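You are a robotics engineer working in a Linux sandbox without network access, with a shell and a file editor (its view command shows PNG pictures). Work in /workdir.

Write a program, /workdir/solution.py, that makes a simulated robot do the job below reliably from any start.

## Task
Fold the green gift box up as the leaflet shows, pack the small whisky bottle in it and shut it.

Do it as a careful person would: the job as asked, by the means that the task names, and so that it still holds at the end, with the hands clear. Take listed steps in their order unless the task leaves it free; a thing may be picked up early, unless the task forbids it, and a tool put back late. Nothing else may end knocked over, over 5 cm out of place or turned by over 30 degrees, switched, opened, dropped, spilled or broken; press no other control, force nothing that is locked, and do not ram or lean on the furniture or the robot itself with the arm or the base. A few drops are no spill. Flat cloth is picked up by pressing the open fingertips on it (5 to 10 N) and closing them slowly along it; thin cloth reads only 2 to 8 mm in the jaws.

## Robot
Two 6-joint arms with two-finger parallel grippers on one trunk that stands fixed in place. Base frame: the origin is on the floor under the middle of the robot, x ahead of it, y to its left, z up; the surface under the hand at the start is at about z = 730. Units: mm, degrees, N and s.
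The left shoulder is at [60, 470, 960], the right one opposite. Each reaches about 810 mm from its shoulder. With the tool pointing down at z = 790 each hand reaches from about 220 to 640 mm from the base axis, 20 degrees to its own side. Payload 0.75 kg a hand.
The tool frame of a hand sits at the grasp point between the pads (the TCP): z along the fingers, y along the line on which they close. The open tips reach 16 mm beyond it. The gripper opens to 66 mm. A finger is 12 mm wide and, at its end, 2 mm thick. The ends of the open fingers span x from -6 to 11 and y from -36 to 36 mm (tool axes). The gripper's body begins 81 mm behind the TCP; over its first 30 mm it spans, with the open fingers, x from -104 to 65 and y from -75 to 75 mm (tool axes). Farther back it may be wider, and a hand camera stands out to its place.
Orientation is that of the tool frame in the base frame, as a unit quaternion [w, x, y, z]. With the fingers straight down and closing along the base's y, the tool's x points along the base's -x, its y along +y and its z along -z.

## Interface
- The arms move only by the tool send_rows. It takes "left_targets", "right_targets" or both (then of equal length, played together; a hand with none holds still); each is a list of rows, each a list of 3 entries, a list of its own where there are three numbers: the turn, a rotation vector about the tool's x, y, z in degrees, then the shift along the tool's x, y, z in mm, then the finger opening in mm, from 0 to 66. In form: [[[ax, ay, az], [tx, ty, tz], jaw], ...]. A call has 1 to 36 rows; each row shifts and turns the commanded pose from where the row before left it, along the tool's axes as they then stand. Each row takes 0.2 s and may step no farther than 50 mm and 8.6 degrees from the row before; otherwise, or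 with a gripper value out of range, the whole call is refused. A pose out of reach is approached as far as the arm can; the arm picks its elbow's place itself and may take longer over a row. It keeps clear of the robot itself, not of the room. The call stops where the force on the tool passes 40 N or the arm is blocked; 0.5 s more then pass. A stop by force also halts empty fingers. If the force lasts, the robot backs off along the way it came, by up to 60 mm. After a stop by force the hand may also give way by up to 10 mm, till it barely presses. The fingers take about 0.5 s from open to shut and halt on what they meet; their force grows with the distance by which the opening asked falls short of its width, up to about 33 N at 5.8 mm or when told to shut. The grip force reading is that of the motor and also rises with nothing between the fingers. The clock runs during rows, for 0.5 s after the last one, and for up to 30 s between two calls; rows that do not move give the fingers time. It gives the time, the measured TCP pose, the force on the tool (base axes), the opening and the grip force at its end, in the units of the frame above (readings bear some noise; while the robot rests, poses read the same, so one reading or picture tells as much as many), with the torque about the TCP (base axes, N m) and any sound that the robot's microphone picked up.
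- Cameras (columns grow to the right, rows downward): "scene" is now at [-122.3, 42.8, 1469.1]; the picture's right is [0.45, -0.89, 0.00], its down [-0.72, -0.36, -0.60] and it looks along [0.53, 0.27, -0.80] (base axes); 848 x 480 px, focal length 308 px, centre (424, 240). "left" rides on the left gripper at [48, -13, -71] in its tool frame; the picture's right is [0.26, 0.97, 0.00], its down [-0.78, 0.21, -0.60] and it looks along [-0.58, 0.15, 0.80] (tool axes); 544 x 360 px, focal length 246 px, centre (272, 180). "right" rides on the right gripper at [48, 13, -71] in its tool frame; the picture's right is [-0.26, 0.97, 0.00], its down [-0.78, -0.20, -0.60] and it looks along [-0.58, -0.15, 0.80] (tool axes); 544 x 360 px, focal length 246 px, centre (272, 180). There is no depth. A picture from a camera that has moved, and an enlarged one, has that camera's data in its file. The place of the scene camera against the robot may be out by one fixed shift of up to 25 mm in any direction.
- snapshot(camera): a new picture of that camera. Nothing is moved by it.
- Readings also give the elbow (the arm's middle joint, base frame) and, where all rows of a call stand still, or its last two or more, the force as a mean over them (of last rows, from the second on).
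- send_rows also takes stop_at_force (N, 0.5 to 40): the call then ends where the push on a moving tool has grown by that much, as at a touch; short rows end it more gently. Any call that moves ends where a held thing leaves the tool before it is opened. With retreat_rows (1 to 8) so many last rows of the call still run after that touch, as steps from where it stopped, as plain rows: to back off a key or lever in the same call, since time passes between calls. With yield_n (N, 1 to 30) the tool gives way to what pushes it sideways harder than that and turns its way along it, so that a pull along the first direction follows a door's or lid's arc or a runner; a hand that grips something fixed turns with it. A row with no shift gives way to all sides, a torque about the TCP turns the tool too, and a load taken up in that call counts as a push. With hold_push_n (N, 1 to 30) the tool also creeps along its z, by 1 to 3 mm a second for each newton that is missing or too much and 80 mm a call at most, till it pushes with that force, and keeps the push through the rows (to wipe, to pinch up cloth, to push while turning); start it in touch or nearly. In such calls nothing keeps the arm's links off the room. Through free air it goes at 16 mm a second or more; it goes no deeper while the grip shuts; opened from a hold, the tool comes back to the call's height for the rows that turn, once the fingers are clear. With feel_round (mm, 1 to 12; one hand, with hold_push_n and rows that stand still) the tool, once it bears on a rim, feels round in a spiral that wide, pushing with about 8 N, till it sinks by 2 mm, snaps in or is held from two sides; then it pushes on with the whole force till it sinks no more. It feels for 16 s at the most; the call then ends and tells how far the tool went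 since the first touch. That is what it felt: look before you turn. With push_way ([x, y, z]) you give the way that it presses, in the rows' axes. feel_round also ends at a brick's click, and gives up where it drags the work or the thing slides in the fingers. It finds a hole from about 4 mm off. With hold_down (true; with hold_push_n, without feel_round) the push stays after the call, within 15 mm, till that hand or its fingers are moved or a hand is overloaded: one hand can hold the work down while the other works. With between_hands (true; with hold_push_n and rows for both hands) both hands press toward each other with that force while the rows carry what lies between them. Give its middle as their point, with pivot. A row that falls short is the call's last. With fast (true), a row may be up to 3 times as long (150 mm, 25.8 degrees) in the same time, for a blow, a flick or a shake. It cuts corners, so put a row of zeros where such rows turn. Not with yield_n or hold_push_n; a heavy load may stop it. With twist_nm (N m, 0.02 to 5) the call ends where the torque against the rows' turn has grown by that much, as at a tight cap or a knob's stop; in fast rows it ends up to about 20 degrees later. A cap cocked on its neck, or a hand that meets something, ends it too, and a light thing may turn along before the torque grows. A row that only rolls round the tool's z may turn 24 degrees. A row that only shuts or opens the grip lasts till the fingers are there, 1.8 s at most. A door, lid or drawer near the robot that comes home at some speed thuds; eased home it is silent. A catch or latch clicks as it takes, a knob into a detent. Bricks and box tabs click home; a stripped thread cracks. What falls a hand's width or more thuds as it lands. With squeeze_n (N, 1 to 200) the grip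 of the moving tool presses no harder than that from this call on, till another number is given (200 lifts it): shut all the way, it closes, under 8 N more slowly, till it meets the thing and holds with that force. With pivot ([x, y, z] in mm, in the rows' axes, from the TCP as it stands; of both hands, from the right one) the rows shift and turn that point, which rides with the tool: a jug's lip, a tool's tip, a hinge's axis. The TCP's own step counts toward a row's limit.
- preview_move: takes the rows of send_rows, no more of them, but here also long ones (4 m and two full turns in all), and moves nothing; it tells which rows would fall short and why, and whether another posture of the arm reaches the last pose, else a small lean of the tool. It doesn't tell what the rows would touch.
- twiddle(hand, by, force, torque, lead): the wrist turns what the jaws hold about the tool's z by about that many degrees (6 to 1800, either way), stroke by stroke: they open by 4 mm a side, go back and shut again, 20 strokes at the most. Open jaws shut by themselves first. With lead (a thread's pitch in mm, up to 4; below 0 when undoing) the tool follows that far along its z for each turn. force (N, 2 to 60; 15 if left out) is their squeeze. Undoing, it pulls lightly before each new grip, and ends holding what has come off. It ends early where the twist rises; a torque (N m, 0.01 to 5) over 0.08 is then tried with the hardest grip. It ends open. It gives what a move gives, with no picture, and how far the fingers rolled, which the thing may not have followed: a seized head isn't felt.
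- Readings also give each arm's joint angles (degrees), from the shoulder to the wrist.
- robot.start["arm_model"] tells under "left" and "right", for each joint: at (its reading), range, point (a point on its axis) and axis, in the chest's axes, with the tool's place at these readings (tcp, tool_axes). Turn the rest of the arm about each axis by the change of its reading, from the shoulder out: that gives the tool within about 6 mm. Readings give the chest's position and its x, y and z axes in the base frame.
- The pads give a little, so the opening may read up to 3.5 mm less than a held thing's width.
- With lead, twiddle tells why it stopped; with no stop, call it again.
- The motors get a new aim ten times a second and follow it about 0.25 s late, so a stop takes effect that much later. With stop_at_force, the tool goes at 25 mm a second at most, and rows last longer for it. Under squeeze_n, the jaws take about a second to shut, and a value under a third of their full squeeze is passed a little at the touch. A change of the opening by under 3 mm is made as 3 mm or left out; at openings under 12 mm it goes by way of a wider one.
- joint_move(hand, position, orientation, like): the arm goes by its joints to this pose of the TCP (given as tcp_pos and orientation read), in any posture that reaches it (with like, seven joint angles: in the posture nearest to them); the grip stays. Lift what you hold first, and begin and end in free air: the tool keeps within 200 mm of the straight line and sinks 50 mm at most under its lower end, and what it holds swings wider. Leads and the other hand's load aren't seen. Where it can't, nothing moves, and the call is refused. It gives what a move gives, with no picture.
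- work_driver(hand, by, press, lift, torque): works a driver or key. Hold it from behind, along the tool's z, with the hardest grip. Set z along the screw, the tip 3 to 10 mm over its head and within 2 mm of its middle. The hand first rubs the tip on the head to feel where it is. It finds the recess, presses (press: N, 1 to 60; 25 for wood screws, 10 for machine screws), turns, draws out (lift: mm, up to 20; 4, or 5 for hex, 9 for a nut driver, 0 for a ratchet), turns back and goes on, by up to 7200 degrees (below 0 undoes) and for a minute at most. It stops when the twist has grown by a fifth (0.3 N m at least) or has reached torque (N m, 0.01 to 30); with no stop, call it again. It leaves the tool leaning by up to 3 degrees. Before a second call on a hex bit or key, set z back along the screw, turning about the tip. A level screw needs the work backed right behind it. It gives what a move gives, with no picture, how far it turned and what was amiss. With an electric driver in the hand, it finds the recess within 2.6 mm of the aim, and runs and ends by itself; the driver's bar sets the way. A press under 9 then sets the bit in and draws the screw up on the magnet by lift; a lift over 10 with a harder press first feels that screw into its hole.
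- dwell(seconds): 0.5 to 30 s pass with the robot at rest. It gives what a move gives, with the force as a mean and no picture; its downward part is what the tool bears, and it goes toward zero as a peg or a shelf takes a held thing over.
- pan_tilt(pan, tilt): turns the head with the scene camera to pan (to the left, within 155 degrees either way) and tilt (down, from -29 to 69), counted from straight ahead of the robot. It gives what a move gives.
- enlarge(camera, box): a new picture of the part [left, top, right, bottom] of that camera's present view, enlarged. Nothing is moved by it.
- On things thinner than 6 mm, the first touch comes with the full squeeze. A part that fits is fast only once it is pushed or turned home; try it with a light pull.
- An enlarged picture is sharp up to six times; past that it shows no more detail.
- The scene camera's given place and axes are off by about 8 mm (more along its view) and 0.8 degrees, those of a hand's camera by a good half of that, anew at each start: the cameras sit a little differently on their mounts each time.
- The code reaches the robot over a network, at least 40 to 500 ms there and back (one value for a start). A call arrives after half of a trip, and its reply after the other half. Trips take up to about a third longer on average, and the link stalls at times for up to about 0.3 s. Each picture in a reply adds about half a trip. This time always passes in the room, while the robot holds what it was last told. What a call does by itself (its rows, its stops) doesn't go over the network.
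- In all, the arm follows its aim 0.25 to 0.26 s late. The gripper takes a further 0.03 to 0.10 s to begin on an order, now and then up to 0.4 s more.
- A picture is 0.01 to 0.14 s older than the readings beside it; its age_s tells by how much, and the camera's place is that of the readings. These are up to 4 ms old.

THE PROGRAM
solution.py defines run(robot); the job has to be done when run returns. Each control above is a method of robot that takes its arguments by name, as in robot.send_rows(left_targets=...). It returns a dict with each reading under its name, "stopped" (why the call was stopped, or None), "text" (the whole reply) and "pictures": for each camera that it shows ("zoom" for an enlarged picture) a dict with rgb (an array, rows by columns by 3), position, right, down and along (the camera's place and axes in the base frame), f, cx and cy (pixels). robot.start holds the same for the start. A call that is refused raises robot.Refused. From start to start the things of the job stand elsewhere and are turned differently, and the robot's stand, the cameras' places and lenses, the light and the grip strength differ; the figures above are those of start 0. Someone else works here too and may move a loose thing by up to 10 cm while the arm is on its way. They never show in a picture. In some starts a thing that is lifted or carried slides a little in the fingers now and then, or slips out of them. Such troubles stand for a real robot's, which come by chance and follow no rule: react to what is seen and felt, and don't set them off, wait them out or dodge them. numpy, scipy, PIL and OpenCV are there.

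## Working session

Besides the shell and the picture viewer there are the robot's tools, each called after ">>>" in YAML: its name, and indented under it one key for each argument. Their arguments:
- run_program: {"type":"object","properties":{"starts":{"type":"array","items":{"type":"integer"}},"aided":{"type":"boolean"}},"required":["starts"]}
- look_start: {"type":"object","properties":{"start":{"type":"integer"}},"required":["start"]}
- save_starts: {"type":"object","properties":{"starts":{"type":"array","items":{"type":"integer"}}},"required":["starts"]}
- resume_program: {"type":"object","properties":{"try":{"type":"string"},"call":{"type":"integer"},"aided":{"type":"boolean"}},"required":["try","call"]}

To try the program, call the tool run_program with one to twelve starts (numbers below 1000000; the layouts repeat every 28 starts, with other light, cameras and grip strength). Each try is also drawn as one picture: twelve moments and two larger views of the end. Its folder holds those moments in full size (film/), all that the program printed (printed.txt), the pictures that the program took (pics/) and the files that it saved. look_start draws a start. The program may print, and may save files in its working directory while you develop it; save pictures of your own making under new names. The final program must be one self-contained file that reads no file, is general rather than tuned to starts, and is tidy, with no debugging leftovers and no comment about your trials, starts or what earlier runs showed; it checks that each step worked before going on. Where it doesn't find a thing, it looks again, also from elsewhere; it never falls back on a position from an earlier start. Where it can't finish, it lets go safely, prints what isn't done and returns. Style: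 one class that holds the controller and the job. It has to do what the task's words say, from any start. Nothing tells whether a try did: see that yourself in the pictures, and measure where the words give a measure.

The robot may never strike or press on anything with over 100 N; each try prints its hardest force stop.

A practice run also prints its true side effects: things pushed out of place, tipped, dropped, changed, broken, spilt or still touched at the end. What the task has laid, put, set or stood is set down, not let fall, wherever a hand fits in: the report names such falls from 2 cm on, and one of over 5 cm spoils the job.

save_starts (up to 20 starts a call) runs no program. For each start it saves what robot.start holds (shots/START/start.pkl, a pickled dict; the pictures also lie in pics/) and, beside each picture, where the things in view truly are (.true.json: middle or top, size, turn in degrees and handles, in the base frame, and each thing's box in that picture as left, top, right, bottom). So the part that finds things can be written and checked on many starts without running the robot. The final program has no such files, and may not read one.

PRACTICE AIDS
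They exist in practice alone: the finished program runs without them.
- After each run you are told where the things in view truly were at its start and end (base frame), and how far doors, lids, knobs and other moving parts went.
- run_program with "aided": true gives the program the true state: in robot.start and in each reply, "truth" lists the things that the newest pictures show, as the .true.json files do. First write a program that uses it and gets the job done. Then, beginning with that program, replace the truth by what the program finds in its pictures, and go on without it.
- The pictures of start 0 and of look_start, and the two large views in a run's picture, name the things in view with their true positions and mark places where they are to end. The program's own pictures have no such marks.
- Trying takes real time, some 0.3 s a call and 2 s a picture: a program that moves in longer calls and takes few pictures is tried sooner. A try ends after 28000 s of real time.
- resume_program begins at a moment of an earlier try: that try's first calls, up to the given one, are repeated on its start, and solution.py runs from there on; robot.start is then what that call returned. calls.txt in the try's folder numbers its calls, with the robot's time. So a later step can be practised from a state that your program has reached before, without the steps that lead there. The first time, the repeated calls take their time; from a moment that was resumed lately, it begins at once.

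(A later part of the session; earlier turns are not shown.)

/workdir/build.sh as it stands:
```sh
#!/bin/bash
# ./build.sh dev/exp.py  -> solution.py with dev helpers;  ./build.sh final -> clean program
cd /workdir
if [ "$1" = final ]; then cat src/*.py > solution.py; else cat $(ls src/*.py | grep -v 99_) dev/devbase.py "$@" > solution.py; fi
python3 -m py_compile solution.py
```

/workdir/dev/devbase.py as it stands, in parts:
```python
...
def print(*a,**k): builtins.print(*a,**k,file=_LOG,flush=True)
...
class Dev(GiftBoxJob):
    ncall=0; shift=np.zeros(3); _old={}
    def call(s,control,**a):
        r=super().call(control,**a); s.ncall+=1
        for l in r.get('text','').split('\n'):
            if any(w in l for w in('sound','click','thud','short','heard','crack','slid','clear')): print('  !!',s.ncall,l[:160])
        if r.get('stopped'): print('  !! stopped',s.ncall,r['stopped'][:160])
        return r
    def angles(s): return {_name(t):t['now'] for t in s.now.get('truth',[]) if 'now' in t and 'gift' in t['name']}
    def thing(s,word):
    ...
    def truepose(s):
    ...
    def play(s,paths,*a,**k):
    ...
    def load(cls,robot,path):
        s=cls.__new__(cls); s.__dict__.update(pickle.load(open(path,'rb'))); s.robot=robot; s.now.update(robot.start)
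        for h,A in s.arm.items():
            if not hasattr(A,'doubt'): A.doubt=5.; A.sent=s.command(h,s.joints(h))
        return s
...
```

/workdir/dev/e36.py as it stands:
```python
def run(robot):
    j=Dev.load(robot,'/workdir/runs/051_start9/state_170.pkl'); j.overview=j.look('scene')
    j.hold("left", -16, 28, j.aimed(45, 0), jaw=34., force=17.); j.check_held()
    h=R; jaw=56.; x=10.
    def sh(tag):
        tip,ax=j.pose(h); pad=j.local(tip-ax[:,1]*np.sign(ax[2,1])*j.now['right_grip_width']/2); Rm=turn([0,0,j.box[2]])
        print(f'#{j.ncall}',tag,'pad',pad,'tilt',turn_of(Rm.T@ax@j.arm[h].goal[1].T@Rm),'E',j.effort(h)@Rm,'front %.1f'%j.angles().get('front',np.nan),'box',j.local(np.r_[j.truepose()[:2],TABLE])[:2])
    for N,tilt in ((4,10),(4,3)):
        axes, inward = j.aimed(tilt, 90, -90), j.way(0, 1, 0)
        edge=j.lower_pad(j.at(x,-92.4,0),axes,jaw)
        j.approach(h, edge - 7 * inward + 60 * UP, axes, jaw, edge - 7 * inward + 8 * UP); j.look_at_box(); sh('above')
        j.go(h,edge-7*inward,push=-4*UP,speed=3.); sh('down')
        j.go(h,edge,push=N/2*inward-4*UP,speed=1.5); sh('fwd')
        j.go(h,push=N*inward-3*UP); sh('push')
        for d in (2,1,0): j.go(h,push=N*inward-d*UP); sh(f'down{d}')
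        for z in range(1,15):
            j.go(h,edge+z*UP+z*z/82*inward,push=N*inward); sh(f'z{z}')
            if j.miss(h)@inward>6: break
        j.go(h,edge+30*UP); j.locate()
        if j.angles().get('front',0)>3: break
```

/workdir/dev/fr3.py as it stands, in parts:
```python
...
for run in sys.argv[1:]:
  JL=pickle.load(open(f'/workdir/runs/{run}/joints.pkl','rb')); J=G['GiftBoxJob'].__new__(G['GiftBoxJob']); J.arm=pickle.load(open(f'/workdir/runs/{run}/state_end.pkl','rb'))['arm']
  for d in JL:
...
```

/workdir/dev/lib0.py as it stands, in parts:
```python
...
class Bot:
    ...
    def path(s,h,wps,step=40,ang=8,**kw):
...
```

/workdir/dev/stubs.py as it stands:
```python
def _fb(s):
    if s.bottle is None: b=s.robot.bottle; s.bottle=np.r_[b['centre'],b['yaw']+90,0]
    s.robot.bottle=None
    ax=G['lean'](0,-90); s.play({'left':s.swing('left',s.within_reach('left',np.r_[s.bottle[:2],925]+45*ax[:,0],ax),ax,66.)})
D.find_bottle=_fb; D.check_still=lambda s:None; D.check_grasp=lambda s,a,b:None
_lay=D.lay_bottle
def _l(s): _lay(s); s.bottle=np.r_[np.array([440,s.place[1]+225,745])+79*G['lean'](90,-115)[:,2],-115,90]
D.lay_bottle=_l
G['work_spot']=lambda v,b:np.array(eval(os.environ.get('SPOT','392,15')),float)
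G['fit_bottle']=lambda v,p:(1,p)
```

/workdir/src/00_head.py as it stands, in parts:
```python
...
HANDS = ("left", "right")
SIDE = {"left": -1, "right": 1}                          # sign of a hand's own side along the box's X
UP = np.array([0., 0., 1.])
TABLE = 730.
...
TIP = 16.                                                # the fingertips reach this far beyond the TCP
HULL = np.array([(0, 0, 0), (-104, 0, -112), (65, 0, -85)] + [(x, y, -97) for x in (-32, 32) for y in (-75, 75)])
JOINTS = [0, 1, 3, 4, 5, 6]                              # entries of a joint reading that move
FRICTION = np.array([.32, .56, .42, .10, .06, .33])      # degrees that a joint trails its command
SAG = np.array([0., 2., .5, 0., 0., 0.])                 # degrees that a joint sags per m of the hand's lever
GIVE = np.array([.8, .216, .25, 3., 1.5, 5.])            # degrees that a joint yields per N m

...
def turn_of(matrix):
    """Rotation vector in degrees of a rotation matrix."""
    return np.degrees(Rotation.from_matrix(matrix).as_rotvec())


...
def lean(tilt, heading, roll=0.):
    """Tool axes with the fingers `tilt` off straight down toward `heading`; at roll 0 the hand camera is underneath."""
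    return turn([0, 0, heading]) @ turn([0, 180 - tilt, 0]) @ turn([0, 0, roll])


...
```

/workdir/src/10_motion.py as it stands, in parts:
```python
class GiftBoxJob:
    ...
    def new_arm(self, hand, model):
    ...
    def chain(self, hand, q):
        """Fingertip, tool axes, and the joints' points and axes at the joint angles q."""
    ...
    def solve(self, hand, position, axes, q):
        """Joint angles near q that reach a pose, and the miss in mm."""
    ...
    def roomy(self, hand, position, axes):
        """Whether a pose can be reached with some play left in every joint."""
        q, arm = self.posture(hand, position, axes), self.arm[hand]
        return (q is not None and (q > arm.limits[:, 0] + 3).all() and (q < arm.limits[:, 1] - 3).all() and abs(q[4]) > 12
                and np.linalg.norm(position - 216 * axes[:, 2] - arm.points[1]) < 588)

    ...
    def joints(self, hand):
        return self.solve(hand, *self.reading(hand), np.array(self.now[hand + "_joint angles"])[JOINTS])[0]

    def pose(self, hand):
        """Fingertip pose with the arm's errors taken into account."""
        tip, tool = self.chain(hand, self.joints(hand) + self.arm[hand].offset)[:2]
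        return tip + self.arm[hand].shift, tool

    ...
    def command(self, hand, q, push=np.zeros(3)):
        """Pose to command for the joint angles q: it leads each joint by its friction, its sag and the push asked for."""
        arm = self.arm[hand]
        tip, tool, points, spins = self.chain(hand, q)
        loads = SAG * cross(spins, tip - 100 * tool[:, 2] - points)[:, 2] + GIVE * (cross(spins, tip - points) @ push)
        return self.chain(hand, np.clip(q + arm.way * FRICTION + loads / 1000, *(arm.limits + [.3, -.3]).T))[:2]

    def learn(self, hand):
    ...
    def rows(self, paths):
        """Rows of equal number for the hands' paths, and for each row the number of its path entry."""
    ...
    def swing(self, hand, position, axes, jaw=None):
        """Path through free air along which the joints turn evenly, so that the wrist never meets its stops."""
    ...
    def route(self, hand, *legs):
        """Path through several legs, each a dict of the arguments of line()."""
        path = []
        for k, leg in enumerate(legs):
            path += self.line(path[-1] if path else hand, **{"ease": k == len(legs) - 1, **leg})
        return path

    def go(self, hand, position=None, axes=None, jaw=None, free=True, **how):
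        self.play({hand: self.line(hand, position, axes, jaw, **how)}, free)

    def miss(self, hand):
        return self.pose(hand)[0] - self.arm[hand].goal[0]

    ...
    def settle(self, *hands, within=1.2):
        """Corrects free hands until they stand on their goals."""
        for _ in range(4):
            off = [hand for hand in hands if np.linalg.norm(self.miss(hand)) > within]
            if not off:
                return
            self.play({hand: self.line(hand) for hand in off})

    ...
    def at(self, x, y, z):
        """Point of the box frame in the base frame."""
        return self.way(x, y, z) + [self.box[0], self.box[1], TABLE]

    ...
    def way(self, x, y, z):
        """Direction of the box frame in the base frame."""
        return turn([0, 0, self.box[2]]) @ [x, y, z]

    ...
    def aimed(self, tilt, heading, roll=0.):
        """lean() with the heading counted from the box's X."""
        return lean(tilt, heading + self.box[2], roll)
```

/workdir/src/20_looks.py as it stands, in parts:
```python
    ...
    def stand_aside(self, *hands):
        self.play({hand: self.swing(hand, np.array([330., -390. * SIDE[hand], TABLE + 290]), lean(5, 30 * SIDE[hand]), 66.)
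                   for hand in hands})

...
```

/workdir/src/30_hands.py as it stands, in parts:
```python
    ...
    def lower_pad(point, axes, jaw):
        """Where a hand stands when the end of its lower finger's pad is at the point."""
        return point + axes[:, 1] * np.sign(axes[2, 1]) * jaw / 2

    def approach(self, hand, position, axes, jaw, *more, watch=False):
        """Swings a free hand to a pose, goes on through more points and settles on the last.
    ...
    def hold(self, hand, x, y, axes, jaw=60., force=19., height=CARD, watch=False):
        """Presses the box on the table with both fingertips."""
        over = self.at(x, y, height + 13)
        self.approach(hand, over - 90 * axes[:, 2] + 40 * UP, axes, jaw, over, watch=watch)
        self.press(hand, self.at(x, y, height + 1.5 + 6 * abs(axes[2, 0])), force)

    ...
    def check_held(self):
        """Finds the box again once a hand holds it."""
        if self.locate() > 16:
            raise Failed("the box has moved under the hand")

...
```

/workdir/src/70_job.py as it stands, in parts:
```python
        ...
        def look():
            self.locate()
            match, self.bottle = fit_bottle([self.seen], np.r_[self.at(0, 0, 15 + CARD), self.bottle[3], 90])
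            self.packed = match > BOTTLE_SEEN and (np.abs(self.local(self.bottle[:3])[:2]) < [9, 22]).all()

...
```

```bash
cd /workdir && cat > dev/e37.py <<'E'
def run(robot):
    j=Dev(robot); rec=[]; rng=np.random.default_rng(int(abs(robot.start['left_tcp_pos'][0])*10)); j.learn=lambda h:None
    def send(h,q0,q,n):
        A=j.arm[h]; rows=[]
        for f in np.arange(1,n+1)/n:
            aim,ax=j.chain(h,q0+f*(q-q0))[:2]; sent,sax=A.sent
            rows.append([turn_of(sax.T@ax).tolist(),(sax.T@(aim-TIP*ax[:,2]-(sent-TIP*sax[:,2]))).tolist(),30.]); A.sent=(aim,ax)
        j.call('send_rows',**{h+'_targets':rows}); rec.append(dict(h=h,cmd=q.copy(),q=j.joints(h),way=np.sign(q-q0),n=n))
    j.stand_aside(*HANDS)
    for h in HANDS:
        j.play({h:j.swing(h,np.array([380,-100.*SIDE[h],TABLE+220]),lean(20,90*SIDE[h]),30.)})
        for k in range(24):
            while 1:
                p=np.array([rng.uniform(300,520),-rng.uniform(-70,230)*SIDE[h],TABLE+rng.uniform(70,200)]); ax=lean(rng.uniform(0,55),SIDE[h]*rng.uniform(40,120),rng.choice([0,90,-90]))
                if abs(p[1])>110: p[2]=max(p[2],TABLE+190)
                if j.roomy(h,p,ax) and p[2]+(HULL@ax[2]).min()>TABLE+65: break
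            j.play({h:j.swing(h,p,ax,30.)}); q=j.solve(h,*j.arm[h].sent,j.joints(h))[0]
            rec.append(dict(h=h,cmd=q.copy(),q=j.joints(h),way=j.arm[h].way.copy(),n=0))
            d=np.array([1,-1,1,1,1,1])*rng.choice([-1,1],6); d[1]=-1
            send(h,q,q+2.2*d,9); send(h,q+2.2*d,q-.5*d,11); j.arm[h].goal=j.pose(h)
        j.play({h:j.swing(h,np.array([380,-200.*SIDE[h],TABLE+240]),lean(20,90*SIDE[h]),30.)}); j.stand_aside(h)
    pickle.dump((rec,j.arm),open('rec.pkl','wb'))
E
./build.sh dev/e37.py && python3 dev/dry.py -q 9 7; python3 - <<'E'
import json,glob
for s in range(28):
    T=json.load(open(glob.glob(f'/workdir/shots/{s}/pics/*scene.true.json')[0]))['things']; b=[t for t in T if 'whisky' in t['name']][0]
    print(s,[round(v) for v in T[0]['centre'][:2]],round(T[0]['yaw']),[round(v) for v in b['centre'][:2]],end=' | ')
E
```

```text
9 ok calls 154 time 477 {}
7 ok calls 160 time 533 {'bottle left': (0, '', 12)}
0 [355, -67] -60 [421, 194] | 1 [388, -128] -101 [384, 184] | 2 [421, -174] -109 [451, 124] | 3 [417, -8] 163 [400, 302] | 4 [329, -105] -72 [407, 124] | 5 [359, -151] -101 [374, 157] | 6 [323, -31] 147 [423, 132] | 7 [394, -163] -25 [400, 105] | 8 [353, -3] 168 [360, 205] | 9 [315, 14] 29 [399, 293] | 10 [414, -186] -112 [459, 105] | 11 [328, -4] -115 [357, 220] | 12 [342, -49] -142 [422, 120] | 13 [378, -26] 146 [433, 203] | 14 [403, -52] -167 [463, 115] | 15 [382, -50] -83 [469, 257] | 16 [386, -105] -133 [476, 121] | 17 [391, -46] 157 [408, 114] | 18 [377, 49] -51 [440, 269] | 19 [386, -105] 157 [426, 165] | 20 [341, -32] -108 [409, 181] | 21 [348, -166] -125 [363, 33] | 22 [371, 53] 41 [411, 267] | 23 [386, -81] -123 [355, 120] | 24 [354, -158] -100 [384, 145] | 25 [347, -29] 175 [361, 208] | 26 [465, -133] -179 [488, 171] | 27 [431, -166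] 26 [455, 108] | 
```

>>> run_program:
  starts: [9,3]
  aided: true

```text
start 9: the program ran to its end; ended at 490 s after 154 calls; force stops 0; side effects: none; picture: runs/053_start9/film.png
truly, at the start (base frame, mm): green gift box middle [315.0, 14.0, 731.0], turned 29.0 degrees; small whisky bottle middle [399.0, 293.0, 796.0], turned 137.0 degrees; green gift box inside top [313.0, 17.0, 732.0], turned 29.0 degrees; green gift box left front ear middle [262.0, -96.0, 731.0], turned to -0.0 degrees (shut 90.0, open 0.0); green gift box left outer wall middle [226.0, -36.0, 731.0], turned to -0.0 degrees (shut 90.0, open 0.0); green gift box front wall middle [350.0, -49.0, 731.0], turned to 0.0 degrees (shut 90.0, open 0.0); green gift box left wall top middle [206.0, -47.0, 731.0], turned to -0.0 degrees (shut 90.0, open 0.0); green gift box left inner wall middle [186.0, -59.0, 731.0], turned to -0.0 degrees (shut 90.0, open 0.0); green gift box back wall middle [279.0, 77.0, 731.0], turned to -0.0 degrees (shut 90.0, open 0.0); green gift box right front ear middle [436.0, 1.0, 731.0], turned to -0.0 degrees (shut 90.0, open 0.0); green gift box right outer wall middle [404.0, 64.0, 731.0], turned to -0.0 degrees (shut 90.0, open 0.0); green gift box right wall top middle [424.0, 75.0, 731.0], turned to -0.0 degrees (shut 90.0, open 0.0); green gift box lid middle [245.0, 139.0, 731.0], turned to -0.0 degrees (shut 90.0, open 0.0); green gift box right back ear middle [367.0, 124.0, 731.0], turned to 0.0 degrees (shut 90.0, open 0.0); green gift box right inner wall middle [444.0, 86.0, 731.0], turned to -0.0 degrees (shut 90.0, open 0.0); green gift box right lid wing middle [320.0, 184.0, 731.0], turned to 0.0 degrees (shut 90.0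, open 0.0)
truly, at the end (base frame, mm): green gift box middle [315.0, 14.0, 731.0], turned 29.0 degrees; small whisky bottle middle [399.0, 293.0, 796.0], turned 137.0 degrees; green gift box inside top [313.0, 17.0, 732.0], turned 29.0 degrees; folded red t-shirt middle [402.0, -414.0, 759.0], turned -89.0 degrees; folded red t-shirt middle [419.0, -409.0, 739.0], turned -91.0 degrees; end post middle [446.0, 455.0, 753.0], turned 90.0 degrees; brass finial middle [263.0, 480.0, 743.0], turned 90.0 degrees; end post middle [446.0, 535.0, 753.0], turned 90.0 degrees; brass finial middle [263.0, 550.0, 743.0], turned 90.0 degrees; green gift box right lid wing middle [320.0, 184.0, 731.0], turned to 0.0 degrees (shut 90.0, open 0.0); green gift box tuck flap middle [212.0, 198.0, 731.0], turned to 0.0 degrees (shut 90.0, open 0.0); green gift box lid middle [245.0, 139.0, 731.0], turned to -0.0 degrees (shut 90.0, open 0.0); green gift box right back ear middle [367.0, 124.0, 731.0], turned to 0.0 degrees (shut 90.0, open 0.0); green gift box left front ear middle [262.0, -96.0, 731.0], turned to -0.0 degrees (shut 90.0, open 0.0); brass peg middle [285.0, 712.0, 746.0], turned 90.0 degrees; green gift box back wall middle [279.0, 77.0, 731.0], turned to -0.0 degrees (shut 90.0, open 0.0)
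truly, parts that move: green gift box left front ear turns from 90 (shut) to 0 (open) degrees: -0 at the start, -0 to -0 on the way, -0 at the end; green gift box left outer wall turns from 90 (shut) to 0 (open) degrees: -0 at the start, -0 to -0 on the way, -0 at the end; green gift box front wall turns from 90 (shut) to 0 (open) degrees: 0 at the start, 0 to 0 on the way, 0 at the end; green gift box left wall top turns from 90 (shut) to 0 (open) degrees: -0 at the start, -0 to -0 on the way, -0 at the end; green gift box left inner wall turns from 90 (shut) to 0 (open) degrees: -0 at the start, -0 to -0 on the way, -0 at the end; green gift box back wall turns from 90 (shut) to 0 (open) degrees: -0 at the start, -0 to -0 on the way, -0 at the end; green gift box right front ear turns from 90 (shut) to 0 (open) degrees: -0 at the start, -0 to -0 on the way, -0 at the end; green gift box right outer wall turns from 90 (shut) to 0 (open) degrees: -0 at the start, -0 to -0 on the way, -0 at the end

start 3: the program ran to its end; ended at 495 s after 155 calls; force stops 0; side effects: none; picture: runs/053_start3/film.png
truly, at the start (base frame, mm): green gift box middle [417.0, -8.0, 731.0], turned 163.0 degrees; small whisky bottle middle [400.0, 302.0, 796.0], turned 77.0 degrees; green gift box inside top [416.0, -11.0, 732.0], turned 163.0 degrees; green gift box right back ear middle [301.0, -47.0, 731.0], turned to 0.0 degrees (shut 90.0, open 0.0); green gift box right outer wall middle [319.0, 21.0, 731.0], turned to -0.0 degrees (shut 90.0, open 0.0); green gift box back wall middle [397.0, -77.0, 731.0], turned to -0.0 degrees (shut 90.0, open 0.0); green gift box right wall top middle [297.0, 28.0, 731.0], turned to 0.0 degrees (shut 90.0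, open 0.0); green gift box right lid wing middle [292.0, -122.0, 731.0], turned to 0.0 degrees (shut 90.0, open 0.0); green gift box right inner wall middle [275.0, 34.0, 731.0], turned to 0.0 degrees (shut 90.0, open 0.0); green gift box lid middle [377.0, -145.0, 731.0], turned to -0.0 degrees (shut 90.0, open 0.0); green gift box right front ear middle [341.0, 88.0, 731.0], turned to -0.0 degrees (shut 90.0, open 0.0); green gift box front wall middle [438.0, 61.0, 731.0], turned to 0.0 degrees (shut 90.0, open 0.0); green gift box left back ear middle [493.0, -103.0, 731.0], turned to 0.0 degrees (shut 90.0, open 0.0); green gift box tuck flap middle [357.0, -209.0, 731.0], turned to -0.0 degrees (shut 90.0, open 0.0); green gift box left outer wall middle [515.0, -37.0, 731.0], turned to -0.0 degrees (shut 90.0, open 0.0); green gift box left lid wing middle [460.0, -172.0, 731.0], turned to 0.0 degrees (shut 90.0, open 0.0)
truly, at the end (base frame, mm): green gift box middle [417.0, -8.0, 731.0], turned 163.0 degrees; small whisky bottle middle [400.0, 302.0, 796.0], turned 77.0 degrees; green gift box inside top [416.0, -11.0, 732.0], turned 163.0 degrees; folded red t-shirt middle [452.0, -414.0, 759.0], turned -89.0 degrees; brass finial middle [313.0, 480.0, 743.0], turned 90.0 degrees; folded red t-shirt middle [469.0, -409.0, 739.0], turned -91.0 degrees; end post middle [496.0, 455.0, 753.0], turned 90.0 degrees; brass finial middle [313.0, 550.0, 743.0], turned 90.0 degrees; green gift box tuck flap middle [357.0, -209.0, 731.0], turned to -0.0 degrees (shut 90.0, open 0.0); end post middle [496.0, 535.0, 753.0], turned 90.0 degrees; green gift box lid middle [377.0, -145.0, 731.0], turned to -0.0 degrees (shut 90.0, open 0.0); green gift box left lid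 wing middle [460.0, -172.0, 731.0], turned to 0.0 degrees (shut 90.0, open 0.0); green gift box right lid wing middle [292.0, -122.0, 731.0], turned to 0.0 degrees (shut 90.0, open 0.0); green gift box right front ear middle [341.0, 88.0, 731.0], turned to -0.0 degrees (shut 90.0, open 0.0); brass peg middle [335.0, 712.0, 746.0], turned 90.0 degrees; green gift box back wall middle [397.0, -77.0, 731.0], turned to -0.0 degrees (shut 90.0, open 0.0)
truly, parts that move: green gift box right back ear turns from 90 (shut) to 0 (open) degrees: 0 at the start, 0 to 0 on the way, 0 at the end; green gift box right outer wall turns from 90 (shut) to 0 (open) degrees: -0 at the start, -0 to -0 on the way, -0 at the end; green gift box back wall turns from 90 (shut) to 0 (open) degrees: -0 at the start, -0 to -0 on the way, -0 at the end; green gift box right wall top turns from 90 (shut) to 0 (open) degrees: 0 at the start, 0 to 0 on the way, 0 at the end; green gift box right lid wing turns from 90 (shut) to 0 (open) degrees: 0 at the start, 0 to 0 on the way, 0 at the end; green gift box right inner wall turns from 90 (shut) to 0 (open) degrees: 0 at the start, 0 to 0 on the way, 0 at the end; green gift box lid turns from 90 (shut) to 0 (open) degrees: -0 at the start, -0 to -0 on the way, -0 at the end; green gift box right front ear turns from 90 (shut) to 0 (open) degrees: -0 at the start, -0 to -0 on the way, -0 at the end
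```

```bash
cd /workdir && cat > dev/fr4.py <<'E'
import pickle,numpy as np,os,sys
np.set_printoptions(precision=2,suppress=True,linewidth=220,sign=' ',floatmode='fixed')
G={'__name__':'x'}; exec(''.join(open(f'/workdir/src/{f}').read() for f in sorted(os.listdir('/workdir/src')) if f<'99'),G)
cross=G['cross']; UP=G['UP']
S=[]
for run in ('053_start9','053_start3'):
  rec,arm=pickle.load(open(f'/workdir/runs/{run}/rec.pkl','rb')); J=G['GiftBoxJob'].__new__(G['GiftBoxJob']); J.arm=arm
  for h in('left','right'):
    R=[r for r in rec if r['h']==h]
    for r in R:
        tip,tool,pts,sp=J.chain(h,r['q']); r['J']=np.c_[np.radians(cross(sp,tip-pts)),sp].T
        r['G']=np.eye(6); r['G'][:3,3:]=np.radians(cross(np.eye(3),tip-arm[h].tip)).T
        lev=lambda p:cross(sp,p-pts)[:,2]/1000
        r['g']=np.array([lev(pts[2])*(np.arange(6)<2),lev(pts[4])*(np.arange(6)<4),lev(tip-100*tool[:,2])]); r['lead']=r['cmd']-r['q']
    S.append(R)
    a,b=R[1::3],R[2::3]; band=np.array([(u['lead']-v['lead'])/2*u['way'] for u,v in zip(a,b)]); g=np.array([u['g'] for u in a])
    print(run,h,'band',band.mean(0),band.std(0))
    for j in (0,1,2):
        X=np.c_[np.ones(len(g)),np.abs(g[:,2,max(j,1)])]; c=np.linalg.lstsq(X,band[:,j],rcond=None)[0]; print('    j',j,c,'res %.3f'%(band[:,j]-X@c).std(),'range',X[:,1].min().round(2),X[:,1].max().round(2))
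pickle.dump(S,open('/tmp/S.pkl','wb'))
a=[r for R in S for r in R[1::3]]; b=[r for R in S for r in R[2::3]]; band=np.array([(u['lead']-v['lead'])/2*u['way'] for u,v in zip(a,b)]); g=np.array([u['g'] for u in a])
for j in(1,2,4):
    X=np.c_[np.ones(len(g)),g[:,:,j]]; c=np.linalg.lstsq(X,band[:,j],rcond=None)[0]; print('all j',j,c,'res %.3f'%(band[:,j]-X@c).std())
E
python3 dev/fr4.py
```

```text
053_start9 left band [ 0.31  0.64  0.34  0.17  0.11  0.27] [ 0.07  0.12  0.15  0.24  0.17  0.26]
    j 0 [ 0.42 -0.23] res 0.063 range 0.31 0.61
    j 1 [ 0.11  1.12] res 0.080 range 0.31 0.61
    j 2 [ 0.23  0.35] res 0.147 range 0.24 0.36
053_start9 right band [ 0.26  0.67  0.49  0.11  0.12  0.28] [ 0.07  0.13  0.10  0.17  0.12  0.18]
    j 0 [ 0.34 -0.16] res 0.064 range 0.31 0.62
    j 1 [ 0.06  1.28] res 0.056 range 0.31 0.62
    j 2 [ 0.61 -0.40] res 0.100 range 0.28 0.35
053_start3 left band [ 0.26  0.75  0.37  0.18  0.11  0.33] [ 0.05  0.15  0.16  0.21  0.14  0.24]
    j 0 [ 0.23  0.07] res 0.051 range 0.34 0.6
    j 1 [-0.07  1.66] res 0.082 range 0.34 0.6
    j 2 [ 0.62 -0.80] res 0.164 range 0.26 0.35
053_start3 right band [ 0.29  0.66  0.35  0.21  0.13  0.19] [ 0.08  0.14  0.16  0.26  0.18  0.34]
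    j 0 [ 0.20  0.19] res 0.081 range 0.31 0.59
    j 1 [-0.04  1.53] res 0.076 range 0.31 0.59
    j 2 [ 0.76 -1.28] res 0.154 range 0.29 0.35
all j 1 [-0.12  0.59 -0.28 -1.63] res 0.081
all j 2 [ 0.90 -0.00  2.32 -0.39] res 0.149
all j 4 [ 0.14  0.00  0.00  1.20] res 0.154
```

```bash
cd /workdir && cat > dev/fr5.py <<'E'
import pickle,numpy as np
np.set_printoptions(precision=2,suppress=True,linewidth=220,sign=' ',floatmode='fixed')
S=pickle.load(open('/tmp/S.pkl','rb')); w=np.array([1,1,1,4,4,4.])
def feats(r,mode):
    J=r['J']; way=r['way']; g=r['g'][2]; fast=r['n']==0
    F=[J[:,j]*way[j]*(abs(g[1]) if j==1 else 1) for j in range(6)]+[J[:,1]*g[1],J[:,2]*g[2],J[:,4]*g[4]]
    if mode>0: F+=[J[:,j]*way[j]*fast for j in range(3)]
    if mode>1: F+=[J[:,1],J[:,2],J[:,1]*r['g'][0,1],J[:,2]*r['g'][1,2]]
    return np.array(F).T
for mode in (0,1,2):
    A=[];b=[]
    for k,R in enumerate(S):
        for r in R:
            Gm=np.zeros((6,24)); Gm[:,6*k:6*k+6]=r['G']; A.append(np.c_[Gm,feats(r,mode)]); b.append(r['J']@r['lead'])
    A=np.array(A);b=np.array(b); X=(A*w[:,None]).reshape(-1,A.shape[2]); c=np.linalg.solve(X.T@X+1e-3*np.eye(X.shape[1]),X.T@(b*w).ravel()); res=b-A@c
    print(mode,'res',res[0::3].std(0),res[1::3].std(0)[:3],res[2::3].std(0)[:3],'\n  c',c[24:],'\n  G',*c[:24].reshape(4,6))
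E
python3 dev/fr5.py
```

```text
0 res [ 0.87  0.72  0.88  0.14  0.16  0.19] [ 0.82  0.69  0.91] [ 0.88  0.68  1.10] 
  c [ 0.30  1.41  0.41  0.12  0.09  0.30  2.67  1.23  1.60] 
  G [-1.24  0.93 -7.56  0.59  0.99  0.01] [  0.06  -1.47 -10.05  -1.17   0.71   0.12] [-1.93  1.05 -9.64  0.81  1.00  0.08] [ -1.10  -1.16 -12.04  -1.20   0.89  -0.12]
1 res [ 0.86  0.73  0.87  0.14  0.16  0.19] [ 0.83  0.69  0.91] [ 0.88  0.68  1.10] 
  c [ 0.30  1.41  0.41  0.12  0.09  0.30  2.67  1.22  1.63  0.01 -0.00 -0.01] 
  G [-1.23  0.92 -7.55  0.59  0.99  0.01] [  0.08  -1.46 -10.03  -1.17   0.70   0.12] [-1.92  1.04 -9.63  0.81  0.99  0.08] [ -1.08  -1.14 -12.02  -1.20   0.89  -0.12]
2 res [ 0.86  0.72  0.82  0.14  0.17  0.19] [ 0.81  0.69  0.86] [ 0.86  0.66  1.06] 
  c [ 0.29  1.41  0.42  0.12  0.09  0.30  1.76  0.29  2.31  0.00 -0.00 -0.02  0.05 -0.15  1.39  1.17] 
  G [-1.97  1.42 -6.57  0.55  0.93  0.02] [-0.50 -1.96 -8.95 -1.12  0.65  0.11] [-2.54  1.50 -8.59  0.77  0.95  0.09] [ -1.68  -1.63 -10.73  -1.15   0.82  -0.12]
```

```bash
cd /workdir && python3 - <<'E'
import sys; sys.path.insert(0,'dev'); from sub import sub
sub('00','''FRICTION = np.array([.32, .56, .42, .10, .06, .33])      # degrees that a joint trails its command
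SAG = np.array([0., 2., .5, 0., 0., 0.])                 # degrees that a joint sags per m of the hand's lever
''','''FRICTION = np.array([.3, 1.4, .41, .12, .09, .3])        # degrees that a joint trails; the shoulder's lift per m of lever
SAG = np.array([0., 2.67, 1.23, 0., 1.6, 0.])            # degrees that a joint sags per m of the hand's lever
''')
sub('10','''        loads = SAG * cross(spins, tip - 100 * tool[:, 2] - points)[:, 2] + GIVE * (cross(spins, tip - points) @ push)
        return self.chain(hand, np.clip(q + arm.way * FRICTION + loads / 1000, *(arm.limits + [.3, -.3]).T))[:2]
''','''        levers = cross(spins, tip - 100 * tool[:, 2] - points)[:, 2] / 1000
        lead = arm.way * FRICTION * [1, abs(levers[1]), 1, 1, 1, 1] + SAG * levers
        lead += GIVE * (cross(spins, tip - points) @ push) / 1000
        return self.chain(hand, np.clip(q + lead, *(arm.limits + [.3, -.3]).T))[:2]
''')
sub('dev/devbase.py',"if not hasattr(A,'doubt'): A.doubt=5.; A.sent=s.command(h,s.joints(h))","if not hasattr(A,'v2'): A.doubt=5.; A.sent=s.command(h,s.joints(h)); A.v2=1",
 "    ncall=0;","    def new_arm(s,*a): A=super().new_arm(*a); A.v2=1; return A\n    ncall=0;")
import pickle,numpy as np
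np.set_printoptions(precision=0,suppress=True,linewidth=200)
for run in ('051_start9','051_start26','051_start4'):
    J=pickle.load(open(f'runs/{run}/joints.pkl','rb'))
    print(run,*[f"{d['n']}{d['h'][0]} {[b for b in d['by'] if b not in('go','press','hold')][0][:7]} {d['push'][2]:.0f}>{np.linalg.norm(d['F']):.0f}|" for d in J if np.linalg.norm(d['F'])>28])
E
```

```text
051_start9 174l fold_fr -19>31| 179l pry -19>30| 201l fold_fr -19>29| 220l fold_fr -18>28|
051_start26 208l bend_ba -17>30|
051_start4 188l bend_ba -16>28|
```

```bash
cd /workdir && cat > dev/e38.py <<'E'
def run(robot):
    j=Dev.load(robot,'/workdir/runs/051_start9/state_170.pkl'); j.overview=j.look('scene')
    j.hold("left", -16, 28, j.aimed(45, 0), jaw=34., force=17.); j.check_held()
    h=R; jaw=60.; x=10.; off=j.box-j.truepose(); first=True
    for N,tilt in ((4,10),(4,4),(2.5,4),(2.5,10),(6,4),(4,20)):
      out=[]
      for k in range(5):
        t=j.truepose(); j.box=t+off if np.isfinite(t).all() else j.box
        axes, inward = j.aimed(tilt, 90, -90), j.way(0, 1, 0)
        edge=j.lower_pad(j.at(x,-92.4,0),axes,jaw)
        if first: j.approach(h, edge - 5 * inward + 60 * UP, axes, jaw, edge - 5 * inward + 8 * UP); first=False
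        else:
            j.play({h:j.route(h,dict(position=edge+8*inward+12*UP,axes=axes,speed=8.),dict(position=edge+8*inward+1.6*UP,push=-3*UP,speed=4.),dict(position=edge+8*inward+12*UP,speed=4.),dict(position=edge-5*inward+14*UP,speed=5.),dict(position=edge-5*inward+8*UP,speed=3.))}); j.settle(h,within=2.)
        a0=j.angles().get('front',np.nan); F=N*inward
        j.play({h:j.route(h,dict(position=edge-5*inward,push=-2*UP,speed=3.),dict(position=edge,push=F/2-2*UP,speed=1.5),dict(push=F*.75-2*UP),dict(push=F-2*UP),dict(push=F-UP),dict(push=F),
                 dict(position=edge+.7*inward+8*UP,push=F,speed=.8))})
        t1=j.truepose(); out.append(f"{a0:.1f}>{j.angles().get('front',np.nan):.1f} y{j.miss(h)@inward:.0f} z{j.miss(h)[2]:.1f} b{np.linalg.norm((t1-t)[:2]):.1f}")
        j.go(h,j.pose(h)[0]-3*inward+UP,free=False,speed=2.)
      print(N,tilt,' | '.join(out))
E
./build.sh dev/e38.py
```

```text
(no output)
```

>>> resume_program:
  try: "051_start9"
  call: 170
  aided: true

```text
start 9: the program ran to its end; ended at 689 s after 130 calls; force stops 0; side effects: gift box is still touched; picture: runs/054_start9/film.png
truly, at the start (base frame, mm): green gift box middle [315.0, 14.0, 731.0], turned 29.0 degrees; small whisky bottle middle [399.0, 293.0, 796.0], turned 137.0 degrees; green gift box inside top [313.0, 17.0, 732.0], turned 29.0 degrees; green gift box left front ear middle [262.0, -96.0, 731.0], turned to -0.0 degrees (shut 90.0, open 0.0); green gift box left outer wall middle [226.0, -36.0, 731.0], turned to -0.0 degrees (shut 90.0, open 0.0); green gift box front wall middle [350.0, -49.0, 731.0], turned to 0.0 degrees (shut 90.0, open 0.0); green gift box left wall top middle [206.0, -47.0, 731.0], turned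 to -0.0 degrees (shut 90.0, open 0.0); green gift box left inner wall middle [186.0, -59.0, 731.0], turned to -0.0 degrees (shut 90.0, open 0.0); green gift box back wall middle [279.0, 77.0, 731.0], turned to -0.0 degrees (shut 90.0, open 0.0); green gift box right front ear middle [436.0, 1.0, 731.0], turned to -0.0 degrees (shut 90.0, open 0.0); green gift box right outer wall middle [404.0, 64.0, 731.0], turned to -0.0 degrees (shut 90.0, open 0.0); green gift box right wall top middle [424.0, 75.0, 731.0], turned to -0.0 degrees (shut 90.0, open 0.0); green gift box lid middle [245.0, 139.0, 731.0], turned to -0.0 degrees (shut 90.0, open 0.0); green gift box right back ear middle [367.0, 124.0, 731.0], turned to 0.0 degrees (shut 90.0, open 0.0); green gift box right inner wall middle [444.0, 86.0, 731.0], turned to -0.0 degrees (shut 90.0, open 0.0); green gift box right lid wing middle [320.0, 184.0, 731.0], turned to 0.0 degrees (shut 90.0, open 0.0)
truly, at the end (base frame, mm): green gift box middle [386.0, 73.0, 731.0], turned -83.0 degrees; small whisky bottle middle [552.0, 298.0, 744.0], turned -180.0 degrees; green gift box inside top [390.0, 73.0, 732.0], turned -83.0 degrees; green gift box front wall middle [315.0, 64.0, 731.0], turned to 0.6 degrees (shut 90.0, open 0.0); green gift box back wall middle [458.0, 81.0, 731.0], turned to 0.0 degrees (shut 90.0, open 0.0); green gift box left outer wall middle [375.0, 174.0, 731.0], turned to 0.2 degrees (shut 90.0, open 0.0); green gift box left back ear middle [445.0, 180.0, 731.0], turned to 0.1 degrees (shut 90.0, open 0.0); green gift box right front ear middle [328.0, -35.0, 731.0], turned to 0.1 degrees (shut 90.0, open 0.0); green gift box left wall top middle [372.0, 197.0, 731.0], turned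 to 0.4 degrees (shut 90.0, open 0.0); green gift box left front ear middle [305.0, 164.0, 731.0], turned to 0.1 degrees (shut 90.0, open 0.0); green gift box right outer wall middle [398.0, -29.0, 731.0], turned to 0.2 degrees (shut 90.0, open 0.0); green gift box left inner wall middle [369.0, 220.0, 731.0], turned to -0.0 degrees (shut 90.0, open 0.0); green gift box lid middle [528.0, 89.0, 731.0], turned to -0.0 degrees (shut 90.0, open 0.0); green gift box right back ear middle [468.0, -18.0, 731.0], turned to 0.1 degrees (shut 90.0, open 0.0); green gift box left lid wing middle [521.0, 176.0, 731.0], turned to 0.1 degrees (shut 90.0, open 0.0); green gift box right wall top middle [401.0, -52.0, 731.0], turned to 0.3 degrees (shut 90.0, open 0.0)
truly, parts that move: green gift box left front ear turns from 90 (shut) to 0 (open) degrees: -0 at the start, -0 to 0.1 on the way, 0.1 at the end; green gift box left outer wall turns from 90 (shut) to 0 (open) degrees: -0 at the start, -0 to 0.3 on the way, 0.2 at the end; green gift box front wall turns from 90 (shut) to 0 (open) degrees: 0 at the start, 0 to 8.6 on the way, 0.6 at the end; green gift box left wall top turns from 90 (shut) to 0 (open) degrees: -0 at the start, -0 to 0.5 on the way, 0.4 at the end; green gift box left inner wall turns from 90 (shut) to 0 (open) degrees: -0 at the start, -0 to -0 on the way, -0 at the end; green gift box back wall turns from 90 (shut) to 0 (open) degrees: -0 at the start, -0 to 0.1 on the way, 0 at the end; green gift box right front ear turns from 90 (shut) to 0 (open) degrees: -0 at the start, -0 to 0.1 on the way, 0.1 at the end; green gift box right outer wall turns from 90 (shut) to 0 (open) degrees: -0 at the start, -0 to 0.4 on the way, 0.2 at the end
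```

```bash
cd /workdir && cat runs/054_start9/log.txt | tr -s ' ' | cut -c1-190
```

```text
#177 box [363.5 69.3 -90.5] err [-2.5 1.5 -0. ] | 
4 10 0.0>0.8 y27 z2.6 b0.1 | 0.8>6.8 y0 z-4.3 b0.2 | 0.4>5.1 y0 z-5.2 b0.5 | 0.0>0.3 y25 z1.8 b1.2 | 0.0>7.5 y-0 z-3.1 b0.1
4 4 0.0>6.8 y-0 z-3.9 b0.0 | 0.4>6.1 y-0 z-4.5 b0.0 | 0.6>5.9 y0 z-4.9 b0.1 | 0.0>5.6 y0 z-4.6 b0.1 | 0.0>5.3 y-0 z-5.2 b0.1
2.5 4 0.0>6.9 y-0 z-3.7 b0.1 | 0.4>6.0 y-0 z-4.7 b0.3 | 0.0>6.3 y-1 z-4.2 b0.1 | 0.0>6.0 y-0 z-4.6 b0.2 | 0.5>1.1 y20 z1.5 b0.0
2.5 10 0.0>0.3 y17 z1.9 b0.0 | 0.3>7.2 y-0 z-3.8 b0.0 | 0.3>7.6 y-0 z-3.6 b0.0 | 0.0>0.6 y15 z0.4 b0.1 | 0.0>6.6 y-0 z-3.8 b0.1
6 4 0.5>8.6 y5 z-2.1 b5.0 | 0.0>0.0 y41 z6.1 b4.4 | 0.0>0.0 y39 z1.1 b2.7 | 0.0>4.6 y1 z-4.9 b1.3 | 0.0>0.0 y38 z1.7 b4.3
4 20 0.0>4.3 y0 z-3.5 b0.0 | 0.0>5.2 y0 z-3.1 b0.1 | 0.0>3.6 y0 z-4.1 b0.0 | 0.0>0.0 y24 z-0.4 b0.0 | 0.0>5.9 y0 z-2.8 b0.2
```

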